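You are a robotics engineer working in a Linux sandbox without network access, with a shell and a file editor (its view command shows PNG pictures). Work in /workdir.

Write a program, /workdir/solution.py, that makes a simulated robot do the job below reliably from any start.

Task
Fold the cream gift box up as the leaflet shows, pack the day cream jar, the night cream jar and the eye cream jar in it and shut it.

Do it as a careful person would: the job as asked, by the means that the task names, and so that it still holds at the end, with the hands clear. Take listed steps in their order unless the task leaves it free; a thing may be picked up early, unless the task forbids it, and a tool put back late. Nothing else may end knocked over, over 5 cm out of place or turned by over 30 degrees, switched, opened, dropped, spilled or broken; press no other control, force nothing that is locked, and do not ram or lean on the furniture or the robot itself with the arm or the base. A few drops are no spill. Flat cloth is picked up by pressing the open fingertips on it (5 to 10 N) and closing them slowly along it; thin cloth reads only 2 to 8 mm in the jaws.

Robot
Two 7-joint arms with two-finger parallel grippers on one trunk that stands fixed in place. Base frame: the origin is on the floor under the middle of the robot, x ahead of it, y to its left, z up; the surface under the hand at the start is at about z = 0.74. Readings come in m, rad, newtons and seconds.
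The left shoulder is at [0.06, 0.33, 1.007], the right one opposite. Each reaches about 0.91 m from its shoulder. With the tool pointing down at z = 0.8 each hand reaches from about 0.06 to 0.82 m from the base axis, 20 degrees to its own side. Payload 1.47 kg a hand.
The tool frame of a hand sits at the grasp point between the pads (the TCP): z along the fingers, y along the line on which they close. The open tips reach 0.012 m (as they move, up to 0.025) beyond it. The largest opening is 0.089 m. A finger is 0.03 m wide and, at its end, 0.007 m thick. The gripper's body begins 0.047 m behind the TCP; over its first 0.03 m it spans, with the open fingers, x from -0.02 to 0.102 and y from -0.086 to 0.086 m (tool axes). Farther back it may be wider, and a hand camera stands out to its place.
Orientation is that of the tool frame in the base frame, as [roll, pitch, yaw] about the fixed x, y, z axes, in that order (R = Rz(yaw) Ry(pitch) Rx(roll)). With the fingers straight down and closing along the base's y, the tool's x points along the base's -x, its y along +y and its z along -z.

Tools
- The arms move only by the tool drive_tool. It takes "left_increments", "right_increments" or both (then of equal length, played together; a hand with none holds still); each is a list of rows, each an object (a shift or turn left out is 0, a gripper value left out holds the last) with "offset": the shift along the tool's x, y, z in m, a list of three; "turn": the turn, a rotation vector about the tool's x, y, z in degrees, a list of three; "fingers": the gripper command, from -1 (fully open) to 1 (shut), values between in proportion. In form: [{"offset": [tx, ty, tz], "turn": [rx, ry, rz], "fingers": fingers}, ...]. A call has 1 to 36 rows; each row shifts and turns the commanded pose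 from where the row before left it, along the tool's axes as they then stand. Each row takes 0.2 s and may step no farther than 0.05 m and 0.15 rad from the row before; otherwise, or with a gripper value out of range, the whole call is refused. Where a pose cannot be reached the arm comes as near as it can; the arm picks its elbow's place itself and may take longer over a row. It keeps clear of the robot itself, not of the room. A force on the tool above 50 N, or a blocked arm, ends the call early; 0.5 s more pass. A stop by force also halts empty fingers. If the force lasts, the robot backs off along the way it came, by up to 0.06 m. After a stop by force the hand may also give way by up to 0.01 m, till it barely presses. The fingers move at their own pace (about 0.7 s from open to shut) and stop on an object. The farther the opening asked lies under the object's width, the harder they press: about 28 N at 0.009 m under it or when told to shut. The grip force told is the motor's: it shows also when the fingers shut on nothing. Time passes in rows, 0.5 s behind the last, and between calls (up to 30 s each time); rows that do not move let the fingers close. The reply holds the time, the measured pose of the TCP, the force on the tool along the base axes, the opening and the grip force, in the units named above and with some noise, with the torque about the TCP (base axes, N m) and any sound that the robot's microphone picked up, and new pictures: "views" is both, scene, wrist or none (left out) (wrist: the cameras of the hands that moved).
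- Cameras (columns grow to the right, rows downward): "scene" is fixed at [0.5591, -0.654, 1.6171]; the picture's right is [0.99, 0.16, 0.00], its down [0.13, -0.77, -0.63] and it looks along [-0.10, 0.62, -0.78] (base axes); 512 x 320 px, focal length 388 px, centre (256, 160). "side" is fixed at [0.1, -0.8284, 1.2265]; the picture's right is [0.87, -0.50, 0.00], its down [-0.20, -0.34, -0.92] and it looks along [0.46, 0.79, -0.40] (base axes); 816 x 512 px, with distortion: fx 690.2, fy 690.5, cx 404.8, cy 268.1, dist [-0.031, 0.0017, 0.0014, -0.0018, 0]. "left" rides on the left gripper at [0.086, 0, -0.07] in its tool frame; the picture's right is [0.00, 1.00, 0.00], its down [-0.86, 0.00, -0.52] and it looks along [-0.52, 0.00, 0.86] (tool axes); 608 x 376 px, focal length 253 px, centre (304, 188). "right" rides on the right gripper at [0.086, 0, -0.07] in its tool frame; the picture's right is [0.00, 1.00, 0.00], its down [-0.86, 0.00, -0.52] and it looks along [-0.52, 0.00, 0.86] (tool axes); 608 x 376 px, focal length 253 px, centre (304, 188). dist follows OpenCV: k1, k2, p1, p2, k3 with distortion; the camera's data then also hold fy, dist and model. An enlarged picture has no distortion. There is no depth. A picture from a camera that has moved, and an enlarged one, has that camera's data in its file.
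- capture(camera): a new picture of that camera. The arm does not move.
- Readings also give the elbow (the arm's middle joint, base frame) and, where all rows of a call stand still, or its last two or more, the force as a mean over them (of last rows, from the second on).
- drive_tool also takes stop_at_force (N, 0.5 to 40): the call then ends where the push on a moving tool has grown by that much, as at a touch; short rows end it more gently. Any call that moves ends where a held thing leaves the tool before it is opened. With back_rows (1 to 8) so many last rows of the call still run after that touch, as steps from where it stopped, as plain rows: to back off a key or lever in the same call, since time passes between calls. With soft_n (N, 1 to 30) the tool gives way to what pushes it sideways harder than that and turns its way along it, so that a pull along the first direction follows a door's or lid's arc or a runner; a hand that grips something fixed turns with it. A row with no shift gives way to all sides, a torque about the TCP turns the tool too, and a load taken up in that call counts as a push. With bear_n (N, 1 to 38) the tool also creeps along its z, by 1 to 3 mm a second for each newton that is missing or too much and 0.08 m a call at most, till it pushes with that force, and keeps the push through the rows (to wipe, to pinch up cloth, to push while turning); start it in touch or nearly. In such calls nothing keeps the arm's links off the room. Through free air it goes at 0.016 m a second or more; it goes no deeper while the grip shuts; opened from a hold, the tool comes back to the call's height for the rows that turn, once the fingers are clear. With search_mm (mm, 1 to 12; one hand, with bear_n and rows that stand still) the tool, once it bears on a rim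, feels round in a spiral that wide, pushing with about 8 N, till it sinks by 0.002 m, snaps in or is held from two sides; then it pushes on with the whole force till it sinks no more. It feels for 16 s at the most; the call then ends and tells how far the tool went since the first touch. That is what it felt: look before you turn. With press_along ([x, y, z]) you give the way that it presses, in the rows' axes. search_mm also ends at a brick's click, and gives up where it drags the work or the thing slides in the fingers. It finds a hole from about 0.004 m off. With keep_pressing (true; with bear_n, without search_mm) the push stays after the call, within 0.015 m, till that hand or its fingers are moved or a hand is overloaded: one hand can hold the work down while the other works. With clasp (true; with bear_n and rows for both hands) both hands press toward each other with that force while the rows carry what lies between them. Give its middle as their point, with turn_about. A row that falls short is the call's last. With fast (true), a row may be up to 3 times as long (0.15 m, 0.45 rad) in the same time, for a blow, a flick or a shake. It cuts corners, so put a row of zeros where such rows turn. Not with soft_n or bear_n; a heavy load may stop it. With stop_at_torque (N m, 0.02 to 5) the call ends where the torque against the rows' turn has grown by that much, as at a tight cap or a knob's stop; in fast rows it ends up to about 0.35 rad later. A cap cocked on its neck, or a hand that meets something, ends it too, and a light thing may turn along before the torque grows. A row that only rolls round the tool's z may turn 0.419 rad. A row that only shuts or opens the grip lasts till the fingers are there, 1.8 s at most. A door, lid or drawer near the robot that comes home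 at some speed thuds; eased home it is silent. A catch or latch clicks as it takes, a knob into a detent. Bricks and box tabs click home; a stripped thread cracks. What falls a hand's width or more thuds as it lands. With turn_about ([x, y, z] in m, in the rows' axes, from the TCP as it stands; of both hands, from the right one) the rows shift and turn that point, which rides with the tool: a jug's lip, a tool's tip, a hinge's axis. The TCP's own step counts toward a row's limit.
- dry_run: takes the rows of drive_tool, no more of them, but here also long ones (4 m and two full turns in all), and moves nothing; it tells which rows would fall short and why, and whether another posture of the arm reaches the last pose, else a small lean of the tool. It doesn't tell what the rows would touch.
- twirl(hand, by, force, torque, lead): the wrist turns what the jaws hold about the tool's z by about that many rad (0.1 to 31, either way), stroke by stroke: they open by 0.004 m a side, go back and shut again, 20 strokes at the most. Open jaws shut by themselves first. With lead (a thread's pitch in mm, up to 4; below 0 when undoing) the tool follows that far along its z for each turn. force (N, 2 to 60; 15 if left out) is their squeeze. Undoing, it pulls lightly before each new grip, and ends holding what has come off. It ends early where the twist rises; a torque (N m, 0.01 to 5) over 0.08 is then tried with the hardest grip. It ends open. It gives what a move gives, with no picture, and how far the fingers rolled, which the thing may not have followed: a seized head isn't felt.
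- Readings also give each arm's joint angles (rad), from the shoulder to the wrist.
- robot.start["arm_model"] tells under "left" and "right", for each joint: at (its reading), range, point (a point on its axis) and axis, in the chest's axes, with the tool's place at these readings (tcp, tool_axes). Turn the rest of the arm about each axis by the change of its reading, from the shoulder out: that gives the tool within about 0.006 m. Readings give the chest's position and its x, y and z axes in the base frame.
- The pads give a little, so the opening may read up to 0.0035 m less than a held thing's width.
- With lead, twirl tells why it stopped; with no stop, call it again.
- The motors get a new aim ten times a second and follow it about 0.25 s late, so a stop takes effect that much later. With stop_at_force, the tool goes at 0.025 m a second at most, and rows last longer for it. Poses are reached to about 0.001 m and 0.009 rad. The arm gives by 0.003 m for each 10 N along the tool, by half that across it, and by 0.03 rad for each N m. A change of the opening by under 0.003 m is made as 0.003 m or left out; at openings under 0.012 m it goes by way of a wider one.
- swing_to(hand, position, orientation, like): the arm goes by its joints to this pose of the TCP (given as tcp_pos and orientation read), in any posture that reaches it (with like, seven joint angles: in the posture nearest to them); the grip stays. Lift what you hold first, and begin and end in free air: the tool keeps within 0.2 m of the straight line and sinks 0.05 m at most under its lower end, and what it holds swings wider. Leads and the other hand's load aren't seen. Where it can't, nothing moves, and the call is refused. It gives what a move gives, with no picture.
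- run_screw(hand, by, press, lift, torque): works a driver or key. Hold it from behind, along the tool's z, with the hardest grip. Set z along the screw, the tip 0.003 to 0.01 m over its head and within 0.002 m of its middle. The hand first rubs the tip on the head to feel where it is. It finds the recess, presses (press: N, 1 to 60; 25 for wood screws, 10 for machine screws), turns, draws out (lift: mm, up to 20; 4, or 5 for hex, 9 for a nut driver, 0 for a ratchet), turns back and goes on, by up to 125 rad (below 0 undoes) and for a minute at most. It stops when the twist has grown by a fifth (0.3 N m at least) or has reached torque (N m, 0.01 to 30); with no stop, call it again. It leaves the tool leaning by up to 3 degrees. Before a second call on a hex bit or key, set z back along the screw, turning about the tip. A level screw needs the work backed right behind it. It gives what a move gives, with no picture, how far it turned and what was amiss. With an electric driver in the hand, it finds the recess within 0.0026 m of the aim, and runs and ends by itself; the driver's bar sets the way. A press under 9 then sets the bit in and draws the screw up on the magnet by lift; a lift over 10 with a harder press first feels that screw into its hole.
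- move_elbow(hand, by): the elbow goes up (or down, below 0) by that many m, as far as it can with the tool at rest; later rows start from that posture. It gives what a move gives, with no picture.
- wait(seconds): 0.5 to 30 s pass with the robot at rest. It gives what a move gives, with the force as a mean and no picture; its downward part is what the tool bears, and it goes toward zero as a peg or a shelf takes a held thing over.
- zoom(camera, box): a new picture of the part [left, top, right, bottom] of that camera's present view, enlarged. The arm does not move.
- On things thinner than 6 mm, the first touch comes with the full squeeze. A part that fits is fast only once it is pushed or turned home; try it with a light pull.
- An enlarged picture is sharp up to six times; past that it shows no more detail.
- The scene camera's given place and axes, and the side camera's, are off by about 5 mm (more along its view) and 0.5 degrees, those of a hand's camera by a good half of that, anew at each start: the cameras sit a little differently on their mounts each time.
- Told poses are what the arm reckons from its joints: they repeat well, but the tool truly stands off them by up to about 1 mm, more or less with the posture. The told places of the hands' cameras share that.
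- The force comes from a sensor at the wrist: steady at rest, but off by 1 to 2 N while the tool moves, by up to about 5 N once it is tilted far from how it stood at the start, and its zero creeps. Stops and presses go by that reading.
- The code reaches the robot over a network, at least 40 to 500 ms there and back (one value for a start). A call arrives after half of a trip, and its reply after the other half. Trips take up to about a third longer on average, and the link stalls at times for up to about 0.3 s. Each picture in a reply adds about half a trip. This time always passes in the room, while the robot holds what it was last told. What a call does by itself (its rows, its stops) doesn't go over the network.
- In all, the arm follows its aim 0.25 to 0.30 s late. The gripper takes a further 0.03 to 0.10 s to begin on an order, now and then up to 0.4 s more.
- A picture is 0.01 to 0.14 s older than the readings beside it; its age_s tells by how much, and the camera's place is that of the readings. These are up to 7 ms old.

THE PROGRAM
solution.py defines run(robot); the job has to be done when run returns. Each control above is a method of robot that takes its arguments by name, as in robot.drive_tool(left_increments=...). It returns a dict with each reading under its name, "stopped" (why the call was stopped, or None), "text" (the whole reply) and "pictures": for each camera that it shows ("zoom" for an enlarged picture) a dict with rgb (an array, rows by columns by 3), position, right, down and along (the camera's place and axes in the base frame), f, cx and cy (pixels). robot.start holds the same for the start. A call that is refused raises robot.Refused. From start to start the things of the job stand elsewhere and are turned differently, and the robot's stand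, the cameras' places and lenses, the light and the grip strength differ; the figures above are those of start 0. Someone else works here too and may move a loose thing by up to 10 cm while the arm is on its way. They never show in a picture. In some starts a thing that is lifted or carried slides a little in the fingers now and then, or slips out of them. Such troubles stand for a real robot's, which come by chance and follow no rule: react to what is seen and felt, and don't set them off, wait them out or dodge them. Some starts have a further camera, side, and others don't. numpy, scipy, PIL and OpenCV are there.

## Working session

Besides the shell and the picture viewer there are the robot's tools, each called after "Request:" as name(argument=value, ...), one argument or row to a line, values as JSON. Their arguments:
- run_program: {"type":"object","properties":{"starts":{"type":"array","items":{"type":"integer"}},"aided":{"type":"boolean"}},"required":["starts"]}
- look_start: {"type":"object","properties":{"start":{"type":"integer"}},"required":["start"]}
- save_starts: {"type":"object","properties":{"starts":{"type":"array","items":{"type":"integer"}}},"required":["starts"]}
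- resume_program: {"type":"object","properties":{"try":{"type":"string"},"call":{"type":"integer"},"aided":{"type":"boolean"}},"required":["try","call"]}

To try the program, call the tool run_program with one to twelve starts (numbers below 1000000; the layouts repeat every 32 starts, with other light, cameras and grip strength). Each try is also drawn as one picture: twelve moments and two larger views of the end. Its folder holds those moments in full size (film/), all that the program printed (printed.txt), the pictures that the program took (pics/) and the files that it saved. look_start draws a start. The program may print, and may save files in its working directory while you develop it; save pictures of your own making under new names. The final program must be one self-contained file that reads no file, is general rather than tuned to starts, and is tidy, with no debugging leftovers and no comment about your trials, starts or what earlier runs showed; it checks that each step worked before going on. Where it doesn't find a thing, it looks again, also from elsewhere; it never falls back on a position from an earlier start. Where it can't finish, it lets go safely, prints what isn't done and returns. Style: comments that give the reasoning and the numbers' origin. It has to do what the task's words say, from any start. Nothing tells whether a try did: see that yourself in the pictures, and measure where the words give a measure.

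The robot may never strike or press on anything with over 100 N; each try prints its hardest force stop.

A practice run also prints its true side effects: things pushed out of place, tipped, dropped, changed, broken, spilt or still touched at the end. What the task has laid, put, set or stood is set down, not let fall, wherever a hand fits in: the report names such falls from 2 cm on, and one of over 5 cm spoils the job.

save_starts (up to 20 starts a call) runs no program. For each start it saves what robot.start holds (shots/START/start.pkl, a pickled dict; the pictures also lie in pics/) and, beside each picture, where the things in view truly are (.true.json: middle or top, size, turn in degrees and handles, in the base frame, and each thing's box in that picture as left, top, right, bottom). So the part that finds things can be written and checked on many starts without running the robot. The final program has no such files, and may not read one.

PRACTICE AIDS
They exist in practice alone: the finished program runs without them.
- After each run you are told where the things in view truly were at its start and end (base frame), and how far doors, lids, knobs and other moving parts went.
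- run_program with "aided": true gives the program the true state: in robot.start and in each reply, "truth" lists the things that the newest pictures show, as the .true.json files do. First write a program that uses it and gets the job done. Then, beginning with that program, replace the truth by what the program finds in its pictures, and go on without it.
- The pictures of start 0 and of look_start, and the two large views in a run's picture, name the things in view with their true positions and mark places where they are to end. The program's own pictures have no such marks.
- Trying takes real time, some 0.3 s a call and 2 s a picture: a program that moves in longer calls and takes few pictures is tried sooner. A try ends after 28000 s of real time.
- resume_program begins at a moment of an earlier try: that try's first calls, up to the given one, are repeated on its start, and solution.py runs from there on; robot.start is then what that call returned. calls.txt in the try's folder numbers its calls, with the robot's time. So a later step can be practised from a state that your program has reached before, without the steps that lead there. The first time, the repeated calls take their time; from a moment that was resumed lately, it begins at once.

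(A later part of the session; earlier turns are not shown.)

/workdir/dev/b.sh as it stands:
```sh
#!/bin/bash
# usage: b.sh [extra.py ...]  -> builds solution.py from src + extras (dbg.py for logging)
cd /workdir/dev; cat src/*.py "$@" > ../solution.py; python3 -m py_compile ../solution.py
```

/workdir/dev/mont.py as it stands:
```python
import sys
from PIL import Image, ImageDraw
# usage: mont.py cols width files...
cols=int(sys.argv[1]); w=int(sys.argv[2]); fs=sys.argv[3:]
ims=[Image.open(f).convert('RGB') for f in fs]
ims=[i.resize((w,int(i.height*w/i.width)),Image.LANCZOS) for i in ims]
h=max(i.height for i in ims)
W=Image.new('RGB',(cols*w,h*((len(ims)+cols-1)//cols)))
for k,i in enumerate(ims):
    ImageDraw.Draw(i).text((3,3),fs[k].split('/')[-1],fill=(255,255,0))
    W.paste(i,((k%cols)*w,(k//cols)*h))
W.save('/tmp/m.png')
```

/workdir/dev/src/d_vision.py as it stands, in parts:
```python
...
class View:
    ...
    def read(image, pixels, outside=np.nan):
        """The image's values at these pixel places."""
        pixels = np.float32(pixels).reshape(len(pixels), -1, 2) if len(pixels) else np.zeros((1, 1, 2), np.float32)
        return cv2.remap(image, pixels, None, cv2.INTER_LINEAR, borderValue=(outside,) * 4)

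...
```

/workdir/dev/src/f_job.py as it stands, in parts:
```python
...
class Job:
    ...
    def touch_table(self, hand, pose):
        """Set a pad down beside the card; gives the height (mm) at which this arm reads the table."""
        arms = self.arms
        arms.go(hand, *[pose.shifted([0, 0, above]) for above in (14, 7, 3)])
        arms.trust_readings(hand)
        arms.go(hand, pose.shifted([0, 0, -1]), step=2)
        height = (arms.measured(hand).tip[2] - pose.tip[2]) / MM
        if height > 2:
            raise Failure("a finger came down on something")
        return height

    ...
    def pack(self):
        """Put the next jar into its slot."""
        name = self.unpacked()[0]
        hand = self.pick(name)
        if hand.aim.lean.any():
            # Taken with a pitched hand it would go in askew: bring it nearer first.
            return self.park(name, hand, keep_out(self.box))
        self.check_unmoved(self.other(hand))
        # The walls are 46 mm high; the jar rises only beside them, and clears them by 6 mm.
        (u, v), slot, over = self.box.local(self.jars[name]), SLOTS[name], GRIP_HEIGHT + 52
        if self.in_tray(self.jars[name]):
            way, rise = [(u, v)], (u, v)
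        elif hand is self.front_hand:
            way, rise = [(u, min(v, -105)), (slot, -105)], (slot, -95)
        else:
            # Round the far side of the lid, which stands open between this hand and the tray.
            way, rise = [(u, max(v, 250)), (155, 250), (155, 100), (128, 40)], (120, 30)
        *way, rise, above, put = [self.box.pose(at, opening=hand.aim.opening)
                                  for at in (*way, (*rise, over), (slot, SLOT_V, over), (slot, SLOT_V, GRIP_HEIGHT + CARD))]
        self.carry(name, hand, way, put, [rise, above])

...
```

View /tmp/m.png

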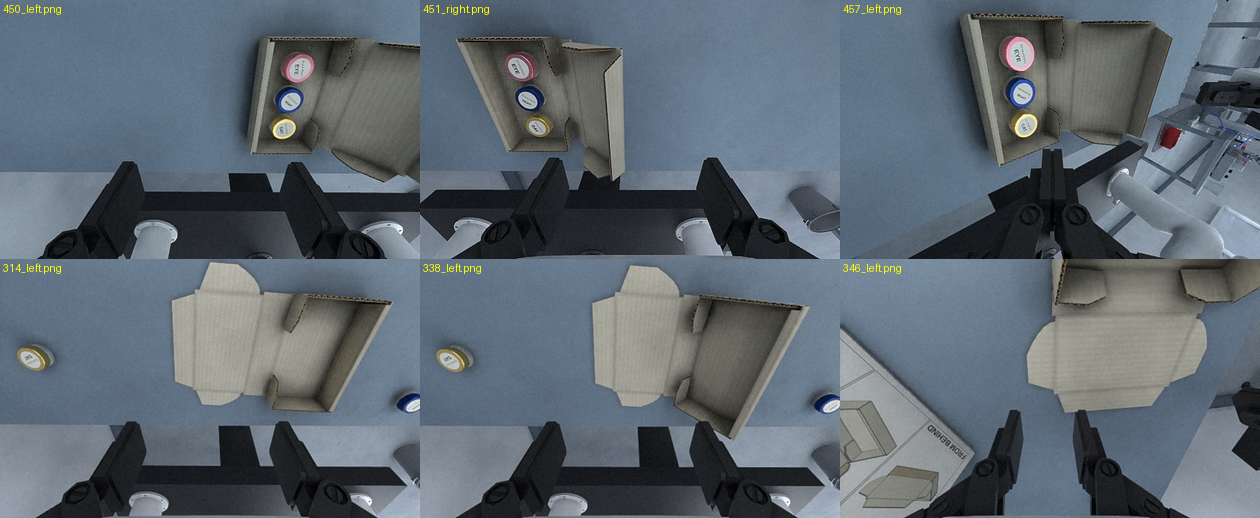

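Request:
run_program(
  starts=[19214,12809,16012],
  aided=true,
)

```text
start 19214: the program ran to its end; ended at 1023 s after 547 calls; force stops 0; side effects: none; picture: runs/055_start19214/film.png
truly, at the start (base frame, m): cream gift box middle [0.556, 0.121, 0.741], turned 79.0 degrees; day cream jar middle [0.572, 0.431, 0.752], turned 112.0 degrees; cream gift box inside top [0.554, 0.121, 0.743], turned 79.0 degrees; night cream jar middle [0.507, -0.059, 0.752], turned -30.0 degrees; eye cream jar middle [0.674, -0.133, 0.752], turned 6.0 degrees; cream gift box left back ear middle [0.458, 0.025, 0.741], turned to 0.0 degrees (shut 90.0, open 0.0); cream gift box right back ear middle [0.501, 0.247, 0.741], turned to 0.0 degrees (shut 90.0, open 0.0); cream gift box left side middle [0.534, 0.01, 0.741], turned to 0.0 degrees (shut 90.0, open 0.0); cream gift box right lid wing middle [0.425, 0.251, 0.741], turned to 0.0 degrees (shut 90.0, open 0.0); cream gift box left lid wing middle [0.385, 0.05, 0.741], turned to 0.0 degrees (shut 90.0, open 0.0); cream gift box right side middle [0.578, 0.232, 0.741], turned to 0.0 degrees (shut 90.0, open 0.0); cream gift box left front ear middle [0.613, -0.005, 0.741], turned to -0.0 degrees (shut 90.0, open 0.0); cream gift box back wall middle [0.479, 0.136, 0.741], turned to -0.0 degrees (shut 90.0, open 0.0); cream gift box lid middle [0.407, 0.15, 0.741], turned to -0.0 degrees (shut 90.0, open 0.0); cream gift box right front ear middle [0.656, 0.216, 0.741], turned to -0.0 degrees (shut 90.0, open 0.0); cream gift box lid flap middle [0.34, 0.163, 0.741], turned to -0.0 degrees (shut 90.0, open 0.0)
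truly, at the end (base frame, m): cream gift box middle [0.569, -0.055, 0.741], turned 0.0 degrees; day cream jar middle [0.516, -0.055, 0.755], turned 113.0 degrees; cream gift box inside top [0.569, -0.053, 0.743], turned 0.0 degrees; night cream jar middle [0.569, -0.054, 0.755], turned -29.0 degrees; eye cream jar middle [0.62, -0.054, 0.755], turned 6.0 degrees; cream gift box wall top middle [0.569, -0.108, 0.785], turned to 82.1 degrees (shut 90.0, open 0.0); cream gift box front wall middle [0.569, -0.112, 0.763], turned to 89.4 degrees (shut 90.0, open 0.0); cream gift box inner wall middle [0.569, -0.104, 0.764], turned to 96.9 degrees (shut 90.0, open 0.0); cream gift box right front ear middle [0.633, -0.108, 0.763], turned to 89.5 degrees (shut 90.0, open 0.0); cream gift box lid flap middle [0.569, -0.1, 0.763], turned to 84.5 degrees (shut 90.0, open 0.0); cream gift box lid middle [0.569, -0.048, 0.782], turned to 95.0 degrees (shut 90.0, open 0.0); cream gift box left front ear middle [0.504, -0.108, 0.763], turned to 89.5 degrees (shut 90.0, open 0.0); cream gift box back wall middle [0.568, 0.003, 0.763], turned to 87.2 degrees (shut 90.0, open 0.0); cream gift box right lid wing middle [0.655, -0.049, 0.767], turned to 91.6 degrees (shut 90.0, open 0.0); cream gift box right side middle [0.66, -0.054, 0.763], turned to 89.5 degrees (shut 90.0, open 0.0); cream gift box right back ear middle [0.636, -0.001, 0.763], turned to 89.4 degrees (shut 90.0, open 0.0)
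truly, parts that move: cream gift box left back ear turns from 90 (shut) to 0 (open) degrees: 0 at the start, -21.2 to 172 on the way, 89.4 at the end; cream gift box right back ear turns from 90 (shut) to 0 (open) degrees: 0 at the start, -9.9 to 167 on the way, 89.4 at the end; cream gift box left side turns from 90 (shut) to 0 (open) degrees: 0 at the start, 0 to 143.5 on the way, 89.5 at the end; cream gift box right lid wing turns from 90 (shut) to 0 (open) degrees: 0 at the start, 0 to 154.2 on the way, 91.6 at the end; cream gift box left lid wing turns from 90 (shut) to 0 (open) degrees: 0 at the start, 0 to 154.7 on the way, 91.9 at the end; cream gift box right side turns from 90 (shut) to 0 (open) degrees: 0 at the start, 0 to 139.1 on the way, 89.5 at the end; cream gift box left front ear turns from 90 (shut) to 0 (open) degrees: -0 at the start, -21.2 to 169.7 on the way, 89.5 at the end; cream gift box back wall turns from 90 (shut) to 0 (open) degrees: -0 at the start, -0.1 to 90.6 on the way, 87.2 at the end
Starting this step anew: a finger came down on something
Starting this step anew: a finger came down on something
Starting this step anew: a finger came down on something
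The box is folded, packed and shut.

start 12809: the program ran to its end; ended at 916 s after 442 calls; force stops 0; side effects: none; picture: runs/055_start12809/film.png
truly, at the start (base frame, m): cream gift box middle [0.456, 0.016, 0.741], turned -127.0 degrees; day cream jar middle [0.503, 0.302, 0.752], turned -133.0 degrees; cream gift box inside top [0.458, 0.015, 0.743], turned -127.0 degrees; night cream jar middle [0.44, -0.273, 0.752], turned 108.0 degrees; eye cream jar middle [0.421, -0.163, 0.752], turned -144.0 degrees; cream gift box left front ear middle [0.459, 0.154, 0.741], turned to -0.0 degrees (shut 90.0, open 0.0); cream gift box inner wall middle [0.354, 0.092, 0.741], turned to -0.0 degrees (shut 90.0, open 0.0); cream gift box wall top middle [0.374, 0.078, 0.741], turned to -0.0 degrees (shut 90.0, open 0.0); cream gift box front wall middle [0.393, 0.063, 0.741], turned to -0.0 degrees (shut 90.0, open 0.0); cream gift box right back ear middle [0.451, -0.121, 0.741], turned to 0.0 degrees (shut 90.0, open 0.0); cream gift box left side middle [0.524, 0.106, 0.741], turned to 0.0 degrees (shut 90.0, open 0.0); cream gift box right lid wing middle [0.518, -0.158, 0.741], turned to 0.0 degrees (shut 90.0, open 0.0); cream gift box right side middle [0.388, -0.075, 0.741], turned to 0.0 degrees (shut 90.0, open 0.0); cream gift box back wall middle [0.519, -0.031, 0.741], turned to -0.0 degrees (shut 90.0, open 0.0); cream gift box lid middle [0.577, -0.075, 0.741], turned to -0.0 degrees (shut 90.0, open 0.0); cream gift box left back ear middle [0.586, 0.06, 0.741], turned to 0.0 degrees (shut 90.0, open 0.0)
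truly, at the end (base frame, m): cream gift box middle [0.519, 0.038, 0.741], turned -179.0 degrees; day cream jar middle [0.467, 0.036, 0.755], turned -133.0 degrees; cream gift box inside top [0.519, 0.036, 0.743], turned -179.0 degrees; night cream jar middle [0.52, 0.036, 0.755], turned 109.0 degrees; eye cream jar middle [0.573, 0.036, 0.755], turned -143.0 degrees; cream gift box wall top middle [0.519, 0.091, 0.785], turned to 82.5 degrees (shut 90.0, open 0.0); cream gift box front wall middle [0.519, 0.095, 0.763], turned to 89.3 degrees (shut 90.0, open 0.0); cream gift box inner wall middle [0.519, 0.088, 0.764], turned to 96.5 degrees (shut 90.0, open 0.0); cream gift box left front ear middle [0.583, 0.092, 0.763], turned to 89.5 degrees (shut 90.0, open 0.0); cream gift box lid flap middle [0.519, 0.083, 0.765], turned to 85.3 degrees (shut 90.0, open 0.0); cream gift box lid middle [0.519, 0.031, 0.783], turned to 94.2 degrees (shut 90.0, open 0.0); cream gift box back wall middle [0.52, -0.02, 0.763], turned to 87.1 degrees (shut 90.0, open 0.0); cream gift box right front ear middle [0.454, 0.09, 0.763], turned to 89.5 degrees (shut 90.0, open 0.0); cream gift box left back ear middle [0.587, -0.015, 0.763], turned to 89.3 degrees (shut 90.0, open 0.0); cream gift box left lid wing middle [0.606, 0.034, 0.768], turned to 90.2 degrees (shut 90.0, open 0.0); cream gift box left side middle [0.611, 0.039, 0.763], turned to 89.4 degrees (shut 90.0, open 0.0)
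truly, parts that move: cream gift box left front ear turns from 90 (shut) to 0 (open) degrees: -0 at the start, -11.8 to 167.8 on the way, 89.5 at the end; cream gift box inner wall turns from 90 (shut) to 0 (open) degrees: -0 at the start, -1.2 to 108.7 on the way, 96.5 at the end; cream gift box wall top turns from 90 (shut) to 0 (open) degrees: -0 at the start, -0 to 97.9 on the way, 82.5 at the end; cream gift box front wall turns from 90 (shut) to 0 (open) degrees: -0 at the start, -0 to 91.8 on the way, 89.3 at the end; cream gift box right back ear turns from 90 (shut) to 0 (open) degrees: 0 at the start, -22.9 to 170.1 on the way, 89.3 at the end; cream gift box left side turns from 90 (shut) to 0 (open) degrees: 0 at the start, 0 to 140 on the way, 89.4 at the end; cream gift box right lid wing turns from 90 (shut) to 0 (open) degrees: 0 at the start, -0.1 to 150.8 on the way, 89.3 at the end; cream gift box right side turns from 90 (shut) to 0 (open) degrees: 0 at the start, 0 to 144.3 on the way, 89.4 at the end
The box is folded, packed and shut.

start 16012: the program ran to its end; ended at 970 s after 462 calls; force stops 0; side effects: none; picture: runs/055_start16012/film.png
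truly, at the start (base frame, m): cream gift box middle [0.641, 0.049, 0.741], turned -168.0 degrees; day cream jar middle [0.434, 0.031, 0.752], turned 168.0 degrees; cream gift box inside top [0.641, 0.047, 0.743], turned -168.0 degrees; night cream jar middle [0.715, -0.272, 0.752], turned -76.0 degrees; eye cream jar middle [0.594, -0.325, 0.752], turned -48.0 degrees; cream gift box right front ear middle [0.514, 0.104, 0.741], turned to -0.0 degrees (shut 90.0, open 0.0); cream gift box right side middle [0.53, 0.026, 0.741], turned to 0.0 degrees (shut 90.0, open 0.0); cream gift box inner wall middle [0.614, 0.174, 0.741], turned to 0.0 degrees (shut 90.0, open 0.0); cream gift box wall top middle [0.619, 0.15, 0.741], turned to -0.0 degrees (shut 90.0, open 0.0); cream gift box front wall middle [0.625, 0.125, 0.741], turned to -0.0 degrees (shut 90.0, open 0.0); cream gift box right back ear middle [0.546, -0.05, 0.741], turned to 0.0 degrees (shut 90.0, open 0.0); cream gift box back wall middle [0.657, -0.028, 0.741], turned to -0.0 degrees (shut 90.0, open 0.0); cream gift box left front ear middle [0.735, 0.151, 0.741], turned to -0.0 degrees (shut 90.0, open 0.0); cream gift box right lid wing middle [0.572, -0.123, 0.741], turned to 0.0 degrees (shut 90.0, open 0.0); cream gift box left side middle [0.751, 0.072, 0.741], turned to 0.0 degrees (shut 90.0, open 0.0); cream gift box lid middle [0.671, -0.099, 0.741], turned to -0.0 degrees (shut 90.0, open 0.0)
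truly, at the end (base frame, m): cream gift box middle [0.524, 0.041, 0.741], turned -179.0 degrees; day cream jar middle [0.468, 0.037, 0.755], turned 171.0 degrees; cream gift box inside top [0.524, 0.039, 0.743], turned -179.0 degrees; night cream jar middle [0.521, 0.04, 0.755], turned -75.0 degrees; eye cream jar middle [0.572, 0.041, 0.755], turned -46.0 degrees; cream gift box wall top middle [0.523, 0.095, 0.785], turned to 83.0 degrees (shut 90.0, open 0.0); cream gift box front wall middle [0.523, 0.098, 0.763], turned to 89.3 degrees (shut 90.0, open 0.0); cream gift box inner wall middle [0.523, 0.091, 0.764], turned to 96.0 degrees (shut 90.0, open 0.0); cream gift box left front ear middle [0.587, 0.096, 0.763], turned to 89.5 degrees (shut 90.0, open 0.0); cream gift box lid flap middle [0.523, 0.086, 0.765], turned to 85.2 degrees (shut 90.0, open 0.0); cream gift box lid middle [0.524, 0.034, 0.783], turned to 94.3 degrees (shut 90.0, open 0.0); cream gift box back wall middle [0.525, -0.017, 0.763], turned to 87.1 degrees (shut 90.0, open 0.0); cream gift box right front ear middle [0.458, 0.093, 0.763], turned to 89.5 degrees (shut 90.0, open 0.0); cream gift box left back ear middle [0.593, -0.011, 0.763], turned to 89.3 degrees (shut 90.0, open 0.0); cream gift box left lid wing middle [0.611, 0.038, 0.768], turned to 91.0 degrees (shut 90.0, open 0.0); cream gift box left side middle [0.616, 0.043, 0.763], turned to 89.4 degrees (shut 90.0, open 0.0)
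truly, parts that move: cream gift box right front ear turns from 90 (shut) to 0 (open) degrees: -0 at the start, -24.2 to 172 on the way, 89.5 at the end; cream gift box right side turns from 90 (shut) to 0 (open) degrees: 0 at the start, 0 to 144.6 on the way, 89.4 at the end; cream gift box inner wall turns from 90 (shut) to 0 (open) degrees: 0 at the start, -1.5 to 108.4 on the way, 96 at the end; cream gift box wall top turns from 90 (shut) to 0 (open) degrees: -0 at the start, -0 to 97.8 on the way, 83 at the end; cream gift box front wall turns from 90 (shut) to 0 (open) degrees: -0 at the start, -0 to 92.1 on the way, 89.3 at the end; cream gift box right back ear turns from 90 (shut) to 0 (open) degrees: 0 at the start, -24.2 to 172 on the way, 89.3 at the end; cream gift box back wall turns from 90 (shut) to 0 (open) degrees: -0 at the start, -0 to 90.6 on the way, 87.1 at the end; cream gift box left front ear turns from 90 (shut) to 0 (open) degrees: -0 at the start, -10.2 to 168.2 on the way, 89.5 at the end
The box is folded, packed and shut.
```

```bash
cd /workdir/dev; sed -n '/== 9/,/== 12/p' ../runs/055_start19214/log.txt | cut -c1-170; grep -h touch ../runs/055_start19214/log.txt | head -9 | cut -c1-90; for s in 12809 16012; do grep -h touch ../runs/055_start$s/log.txt | awk '{printf "%s%s ",substr($3,1,1),$5}'; echo; done
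```

```text
== 9 fold up the back wall
  [276] moved cream gift box [0.569, -0.044, 0.742] [0.568, 0.015, 0.799] 0.0 91
  [278] moved cream gift box [0.568, 0.015, 0.799] [0.569, -0.022, 0.786] 0.0 52
[285] t=554 look at [568.5 -44. ] 89.8 agree 1.00 err [0.7 0.7] 0.2 tilt=48(47)
== 10 fold the far lid wing
  [296] touch left dz 2.1 duv [1.  0.2] F [0.2 1.4 3.2] reach 0.685 j [-0.   1.1  0.7  1.1 -0.6  1.3 -1. ]
!! Starting this step anew: a finger came down on something
[303] t=591 look at [568.  -47.3] 90.0 agree 1.00 err [1.1 0.2] 0.3 tilt=46(45)
  [314] touch left dz 2.3 duv [ 0.7 -0.2] F [0.1 2.  4. ] reach 0.685 j [-0.   1.1  0.6  1.1 -0.6  1.3 -1. ]
!! Starting this step anew: a finger came down on something
[321] t=627 look at [567.3 -51. ] 90.2 agree 0.99 err [0.5 0.6] -0.1
  [332] touch left dz 1.9 duv [1.  0.2] F [ 0.6 -0.1  4.6] reach 0.685 j [-0.   1.1  0.6  1.1 -0.5  1.2 -1. ]
  [335] off 1.4
[345] t=683 look at [567.5 -50.9] 90.4 agree 1.00 err [-0.3  0.6] -0.2 fw=92(94)
== 11 fold the near lid wing
  [356] touch left dz 1.9 duv [-0.2  0.4] F [-1.1  2.   6.7] reach 0.426 j [-0.1  0.3  0.6  2.4 -0.5  0.4 -0.6]
  [359] off -0.9
[369] t=741 look at [568.7 -51.2] 90.4 agree 1.00 err [1.  0.1] 0.2 nw=92(94)
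== 12 fold the lid flap
  [57] touch left dz 2.0 duv [ 0.2 -0.6] F [-1.7  1.2  4.6] reach 0.503 j [ 0.4  0.4 -0.2 
  [59] touch right dz 0.4 duv [ 0.2 -0. ] F [0.2 0.  1.7] reach 0.549 j [ 0.8  0.6 -0.2  1
  [76] touch left dz 1.7 duv [-0.1 -0.6] F [-3.2  0.2  7.4] reach 0.446 j [ 0.6  0.3 -0.2 
  [78] touch right dz 0.8 duv [ 1.  -0.1] F [ 1.3 -0.2  1.6] reach 0.611 j [ 0.6  0.8 -0.5
  [97] touch right dz 0.7 duv [-0.4  0.4] F [1.1 0.5 1.7] reach 0.704 j [ 0.6  1.1 -0.3  0
  [121] touch right dz 0.8 duv [-0.5  0.4] F [0.  1.  2.6] reach 0.472 j [ 1.1  0.4 -0.4  
  [199] touch right dz 0.8 duv [0.2 0.5] F [-0.3  0.   3.6] reach 0.528 j [ 0.8  0.6 -0.5 
  [296] touch left dz 2.1 duv [1.  0.2] F [0.2 1.4 3.2] reach 0.685 j [-0.   1.1  0.7  1.1
  [314] touch left dz 2.3 duv [ 0.7 -0.2] F [0.1 2.  4. ] reach 0.685 j [-0.   1.1  0.6  1
l0.5 r0.6 l0.4 l1.0 l0.7 r1.2 r1.2 r1.3 
l0.9 r1.2 l0.5 l0.7 l0.5 r1.5 r1.9 r1.8 
```

```bash
cd /workdir/dev; python3 - <<'EOF'
s=open('src/f_job.py').read()
a='''        if height > 2:
'''
b='''        # The arm's own error of 1 mm and the finger's give let the bare bench read up to 2.5 mm; card adds 2.9.
        if height > 3.3:
'''
assert s.count(a)==1
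open('src/f_job.py','w').write(s.replace(a,b))
EOF
cd ../runs/054_start12809; awk '$1>=385 && $1<=450 {printf "%s:%s:%s ",$1,int($2),substr($4,1,1)}' calls.txt; echo; ls pics | grep png | tail -42 | tr '\n' ' '
```

```text
385:812:c 386:813:c 387:815:d 388:817:d 389:820:d 390:821:d 391:823:d 392:825:d 393:827:d 394:828:d 395:829:c 396:829:c 397:834:d 398:835:d 399:837:d 400:838:d 401:838:c 402:840:d 403:840:c 404:841:d 405:843:d 406:844:d 407:845:c 408:850:d 409:852:d 410:854:d 411:856:d 412:858:d 413:858:c 414:859:c 415:863:d 416:866:d 417:868:d 418:869:d 419:870:c 420:872:d 421:874:d 422:875:d 423:876:d 424:877:c 425:879:d 426:879:c 427:881:d 428:883:d 429:884:d 430:884:c 431:889:d 432:890:c 433:891:c 434:893:d 435:894:d 436:897:d 437:899:d 438:900:d 439:903:d 440:905:d 441:906:d 442:906:c 443:907:c 444:911:d 445:914:d 446:915:d 447:916:d 448:917:w 449:918:c 450:918:c 
347_right.png 353_left.png 354_right.png 373_left.png 374_right.png 383_right.png 394_left.png 395_right.png 400_left.png 402_left.png 406_right.png 408_right.png 409_left.png 419_left.png 420_right.png 425_right.png 427_right.png 431_left.png 433_left.png 434_right.png 444_left.png 445_right.png 450_right.png 452_right.png 456_left.png 462_left.png 463_right.png 469_right.png 474_right.png 476_right.png 480_left.png 482_left.png 483_right.png 492_left.png 493_right.png 500_left.png 501_right.png 518_left.png 519_right.png 529_right.png 536_left.png 537_right.png 
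```

```bash
cd /workdir/runs/054_start12809/pics; python3 ../../../dev/mont.py 3 420 445_right.png 452_right.png 456_left.png 463_right.png 476_right.png 482_left.png 483_right.png 492_left.png 493_right.png
```

```text
(no output)
```

View /tmp/m.png

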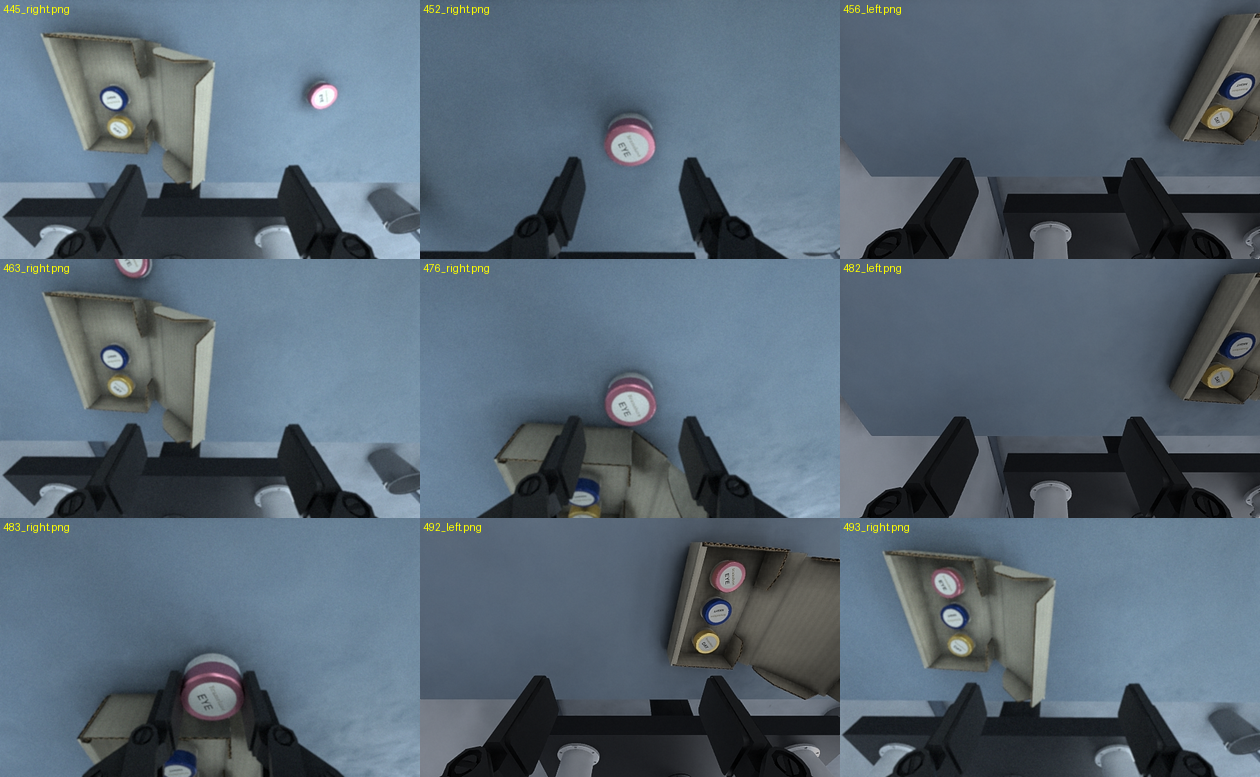

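```bash
cd /workdir/dev; python3 - <<'EOF'
s=open('src/f_job.py').read()
a='''            # Round the far side of the lid, which stands open between this hand and the tray.
            way, rise = [(u, max(v, 250)), (155, 250), (155, 100), (128, 40)], (120, 30)
'''
b='''            # Round the far side of the lid, which stands open between this hand and the tray: 155 mm out, the back
            # of the hand clears it. A jar that is on that side already goes straight out to there.
            out = [(max(u, 155), v)] if u > 100 else [(u, max(v, 250)), (155, 250)]
            way, rise = [*out, (155, min(out[-1][1], 100)), (128, 40)], (120, 30)
'''
assert s.count(a)==1
open('src/f_job.py','w').write(s.replace(a,b))
EOF
./b.sh; cp ../solution.py final_v2.py; diff final_v1.py final_v2.py; md5sum ../solution.py
```

```text
1030c1030,1031
<         if height > 2:
---
>         # The arm's own error of 1 mm and the finger's give let the bare bench read up to 2.5 mm; card adds 2.9.
>         if height > 3.3:
1196,1197c1197,1200
<             # Round the far side of the lid, which stands open between this hand and the tray.
<             way, rise = [(u, max(v, 250)), (155, 250), (155, 100), (128, 40)], (120, 30)
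---
>             # Round the far side of the lid, which stands open between this hand and the tray: 155 mm out, the back
>             # of the hand clears it. A jar that is on that side already goes straight out to there.
>             out = [(max(u, 155), v)] if u > 100 else [(u, max(v, 250)), (155, 250)]
>             way, rise = [*out, (155, min(out[-1][1], 100)), (128, 40)], (120, 30)
e24384d89a30dd5656cab734cde7ce35  ../solution.py
```

Request:
run_program(
  starts=[20815,22416,24018,25619,27220,28822,30423,32025,33627,35228,36829,38430],
)

```text
start 20815: the program ran to its end; ended at 835 s after 480 calls; force stops 0; side effects: none; picture: runs/056_start20815/film.png
truly, at the start (base frame, m): cream gift box middle [0.469, -0.003, 0.741], turned -57.0 degrees; day cream jar middle [0.535, 0.266, 0.752], turned 60.0 degrees; cream gift box inside top [0.47, -0.002, 0.743], turned -57.0 degrees; night cream jar middle [0.29, -0.257, 0.752], turned -7.0 degrees; eye cream jar middle [0.602, -0.198, 0.752], turned 90.0 degrees; cream gift box left back ear middle [0.472, 0.134, 0.741], turned to 0.0 degrees (shut 90.0, open 0.0); cream gift box left side middle [0.407, 0.092, 0.741], turned to 0.0 degrees (shut 90.0, open 0.0); cream gift box left lid wing middle [0.542, 0.167, 0.741], turned to 0.0 degrees (shut 90.0, open 0.0); cream gift box right front ear middle [0.463, -0.141, 0.741], turned to -0.0 degrees (shut 90.0, open 0.0); cream gift box left front ear middle [0.34, 0.048, 0.741], turned to -0.0 degrees (shut 90.0, open 0.0); cream gift box back wall middle [0.534, 0.04, 0.741], turned to -0.0 degrees (shut 90.0, open 0.0); cream gift box inner wall middle [0.362, -0.072, 0.741], turned to 0.0 degrees (shut 90.0, open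 0.0); cream gift box wall top middle [0.382, -0.059, 0.741], turned to -0.0 degrees (shut 90.0, open 0.0); cream gift box lid middle [0.595, 0.08, 0.741], turned to -0.0 degrees (shut 90.0, open 0.0); cream gift box right side middle [0.53, -0.098, 0.741], turned to 0.0 degrees (shut 90.0, open 0.0); cream gift box front wall middle [0.403, -0.045, 0.741], turned to -0.0 degrees (shut 90.0, open 0.0)
truly, at the end (base frame, m): cream gift box middle [0.524, -0.039, 0.741], turned 0.0 degrees; day cream jar middle [0.471, -0.036, 0.755], turned 61.0 degrees; cream gift box inside top [0.524, -0.037, 0.743], turned 0.0 degrees; night cream jar middle [0.525, -0.036, 0.755], turned -8.0 degrees; eye cream jar middle [0.577, -0.036, 0.755], turned 90.0 degrees; cream gift box wall top middle [0.523, -0.092, 0.785], turned to 82.7 degrees (shut 90.0, open 0.0); cream gift box front wall middle [0.523, -0.096, 0.763], turned to 89.3 degrees (shut 90.0, open 0.0); cream gift box inner wall middle [0.523, -0.089, 0.764], turned to 96.3 degrees (shut 90.0, open 0.0); cream gift box lid flap middle [0.523, -0.084, 0.766], turned to 85.8 degrees (shut 90.0, open 0.0); cream gift box right front ear middle [0.588, -0.093, 0.763], turned to 89.5 degrees (shut 90.0, open 0.0); cream gift box lid middle [0.524, -0.032, 0.784], turned to 93.7 degrees (shut 90.0, open 0.0); cream gift box back wall middle [0.524, 0.019, 0.763], turned to 87.1 degrees (shut 90.0, open 0.0); cream gift box left front ear middle [0.459, -0.092, 0.763], turned to 89.5 degrees (shut 90.0, open 0.0); cream gift box right back ear middle [0.591, 0.014, 0.763], turned to 89.5 degrees (shut 90.0, open 0.0); cream gift box right lid wing middle [0.611, -0.035, 0.768], turned to 88.8 degrees (shut 90.0, open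 0.0); cream gift box left back ear middle [0.457, 0.015, 0.763], turned to 89.5 degrees (shut 90.0, open 0.0)
truly, parts that move: cream gift box left back ear turns from 90 (shut) to 0 (open) degrees: 0 at the start, -22.8 to 171.9 on the way, 89.5 at the end; cream gift box left side turns from 90 (shut) to 0 (open) degrees: 0 at the start, 0 to 144.1 on the way, 89.3 at the end; cream gift box left lid wing turns from 90 (shut) to 0 (open) degrees: 0 at the start, -0.1 to 152.1 on the way, 90 at the end; cream gift box right front ear turns from 90 (shut) to 0 (open) degrees: -0 at the start, -10.3 to 169.4 on the way, 89.5 at the end; cream gift box left front ear turns from 90 (shut) to 0 (open) degrees: -0 at the start, -22.8 to 172 on the way, 89.5 at the end; cream gift box back wall turns from 90 (shut) to 0 (open) degrees: -0 at the start, -0 to 90.6 on the way, 87.1 at the end; cream gift box inner wall turns from 90 (shut) to 0 (open) degrees: 0 at the start, 0 to 108.3 on the way, 96.3 at the end; cream gift box wall top turns from 90 (shut) to 0 (open) degrees: -0 at the start, -0 to 97.8 on the way, 82.7 at the end
The box is folded, packed and shut.

start 22416: the program ran to its end; ended at 851 s after 476 calls; force stops 0; side effects: none; picture: runs/056_start22416/film.png
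truly, at the start (base frame, m): cream gift box middle [0.559, 0.117, 0.741], turned -129.0 degrees; day cream jar middle [0.422, 0.314, 0.752], turned 101.0 degrees; cream gift box inside top [0.56, 0.116, 0.743], turned -129.0 degrees; night cream jar middle [0.468, -0.099, 0.752], turned -3.0 degrees; eye cream jar middle [0.569, -0.105, 0.752], turned -88.0 degrees; cream gift box inner wall middle [0.461, 0.198, 0.741], turned to 0.0 degrees (shut 90.0, open 0.0); cream gift box wall top middle [0.479, 0.182, 0.741], turned to -0.0 degrees (shut 90.0, open 0.0); cream gift box front wall middle [0.499, 0.167, 0.741], turned to -0.0 degrees (shut 90.0, open 0.0); cream gift box left front ear middle [0.569, 0.255, 0.741], turned to -0.0 degrees (shut 90.0, open 0.0); cream gift box right front ear middle [0.425, 0.081, 0.741], turned to -0.0 degrees (shut 90.0, open 0.0); cream gift box left side middle [0.631, 0.204, 0.741], turned to 0.0 degrees (shut 90.0, open 0.0); cream gift box right side middle [0.487, 0.03, 0.741], turned to 0.0 degrees (shut 90.0, open 0.0); cream gift box right back ear middle [0.547, -0.02, 0.741], turned to 0.0 degrees (shut 90.0, open 0.0); cream gift box right lid wing middle [0.613, -0.06, 0.741], turned to 0.0 degrees (shut 90.0, open 0.0); cream gift box back wall middle [0.62, 0.067, 0.741], turned to -0.0 degrees (shut 90.0, open 0.0); cream gift box left back ear middle [0.691, 0.155, 0.741], turned to 0.0 degrees (shut 90.0, open 0.0)
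truly, at the end (base frame, m): cream gift box middle [0.525, 0.045, 0.741], turned -180.0 degrees; day cream jar middle [0.472, 0.043, 0.755], turned 101.0 degrees; cream gift box inside top [0.525, 0.043, 0.743], turned -180.0 degrees; night cream jar middle [0.527, 0.044, 0.755], turned -3.0 degrees; eye cream jar middle [0.58, 0.043, 0.755], turned -88.0 degrees; cream gift box wall top middle [0.525, 0.098, 0.785], turned to 83.1 degrees (shut 90.0, open 0.0); cream gift box front wall middle [0.525, 0.101, 0.763], turned to 89.3 degrees (shut 90.0, open 0.0); cream gift box lid flap middle [0.525, 0.09, 0.767], turned to 86.2 degrees (shut 90.0, open 0.0); cream gift box inner wall middle [0.525, 0.094, 0.764], turned to 95.9 degrees (shut 90.0, open 0.0); cream gift box left front ear middle [0.59, 0.098, 0.763], turned to 89.5 degrees (shut 90.0, open 0.0); cream gift box lid middle [0.525, 0.037, 0.784], turned to 93.3 degrees (shut 90.0, open 0.0); cream gift box right front ear middle [0.461, 0.098, 0.763], turned to 89.5 degrees (shut 90.0, open 0.0); cream gift box back wall middle [0.526, -0.013, 0.763], turned to 87.0 degrees (shut 90.0, open 0.0); cream gift box left back ear middle [0.593, -0.009, 0.763], turned to 89.3 degrees (shut 90.0, open 0.0); cream gift box left lid wing middle [0.613, 0.04, 0.769], turned to 88.9 degrees (shut 90.0, open 0.0); cream gift box left side middle [0.617, 0.045, 0.763], turned to 89.1 degrees (shut 90.0, open 0.0)
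truly, parts that move: cream gift box inner wall turns from 90 (shut) to 0 (open) degrees: 0 at the start, -1.5 to 109.2 on the way, 95.9 at the end; cream gift box wall top turns from 90 (shut) to 0 (open) degrees: -0 at the start, -0 to 97.1 on the way, 83.1 at the end; cream gift box front wall turns from 90 (shut) to 0 (open) degrees: -0 at the start, -0 to 93.1 on the way, 89.3 at the end; cream gift box left front ear turns from 90 (shut) to 0 (open) degrees: -0 at the start, -9.8 to 166.5 on the way, 89.5 at the end; cream gift box right front ear turns from 90 (shut) to 0 (open) degrees: -0 at the start, -17.7 to 172 on the way, 89.5 at the end; cream gift box left side turns from 90 (shut) to 0 (open) degrees: 0 at the start, 0 to 139.1 on the way, 89.1 at the end; cream gift box right side turns from 90 (shut) to 0 (open) degrees: 0 at the start, 0 to 142.2 on the way, 89.1 at the end; cream gift box right back ear turns from 90 (shut) to 0 (open) degrees: 0 at the start, -17.7 to 170 on the way, 89.3 at the end
The box is folded, packed and shut.

start 24018: the program ran to its end; ended at 852 s after 479 calls; force stops 0; side effects: none; picture: runs/056_start24018/film.png
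truly, at the start (base frame, m): cream gift box middle [0.583, -0.094, 0.741], turned 117.0 degrees; day cream jar middle [0.52, 0.129, 0.752], turned 104.0 degrees; cream gift box inside top [0.581, -0.095, 0.743], turned 117.0 degrees; night cream jar middle [0.574, -0.292, 0.752], turned -165.0 degrees; eye cream jar middle [0.699, -0.291, 0.752], turned 26.0 degrees; cream gift box right side middle [0.531, 0.006, 0.741], turned to 0.0 degrees (shut 90.0, open 0.0); cream gift box right back ear middle [0.462, -0.03, 0.741], turned to 0.0 degrees (shut 90.0, open 0.0); cream gift box right front ear middle [0.602, 0.043, 0.741], turned to -0.0 degrees (shut 90.0, open 0.0); cream gift box right lid wing middle [0.399, -0.074, 0.741], turned to 0.0 degrees (shut 90.0, open 0.0); cream gift box left lid wing middle [0.493, -0.256, 0.741], turned to 0.0 degrees (shut 90.0, open 0.0); cream gift box lid flap middle [0.387, -0.195, 0.741], turned to 0.0 degrees (shut 90.0, open 0.0); cream gift box lid middle [0.448, -0.164, 0.741], turned to -0.0 degrees (shut 90.0, open 0.0); cream gift box left back ear middle [0.566, -0.23, 0.741], turned to 0.0 degrees (shut 90.0, open 0.0); cream gift box back wall middle [0.513, -0.13, 0.741], turned to -0.0 degrees (shut 90.0, open 0.0); cream gift box front wall middle [0.652, -0.058, 0.741], turned to -0.0 degrees (shut 90.0, open 0.0); cream gift box wall top middle [0.674, -0.047, 0.741], turned to -0.0 degrees (shut 90.0, open 0.0)
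truly, at the end (base frame, m): cream gift box middle [0.574, 0.037, 0.741], turned -180.0 degrees; day cream jar middle [0.522, 0.035, 0.755], turned 104.0 degrees; cream gift box inside top [0.574, 0.035, 0.743], turned -180.0 degrees; night cream jar middle [0.575, 0.034, 0.755], turned -165.0 degrees; eye cream jar middle [0.628, 0.035, 0.755], turned 27.0 degrees; cream gift box wall top middle [0.574, 0.091, 0.785], turned to 82.9 degrees (shut 90.0, open 0.0); cream gift box front wall middle [0.574, 0.094, 0.763], turned to 89.3 degrees (shut 90.0, open 0.0); cream gift box inner wall middle [0.574, 0.087, 0.764], turned to 96.1 degrees (shut 90.0, open 0.0); cream gift box lid flap middle [0.574, 0.082, 0.765], turned to 85.7 degrees (shut 90.0, open 0.0); cream gift box left front ear middle [0.638, 0.091, 0.763], turned to 89.5 degrees (shut 90.0, open 0.0); cream gift box lid middle [0.574, 0.03, 0.784], turned to 93.9 degrees (shut 90.0, open 0.0); cream gift box back wall middle [0.574, -0.021, 0.763], turned to 87.1 degrees (shut 90.0, open 0.0); cream gift box right front ear middle [0.509, 0.09, 0.763], turned to 89.5 degrees (shut 90.0, open 0.0); cream gift box left back ear middle [0.642, -0.016, 0.763], turned to 89.4 degrees (shut 90.0, open 0.0); cream gift box right back ear middle [0.507, -0.017, 0.763], turned to 89.4 degrees (shut 90.0, open 0.0); cream gift box left lid wing middle [0.661, 0.032, 0.768], turned to 90.2 degrees (shut 90.0, open 0.0)
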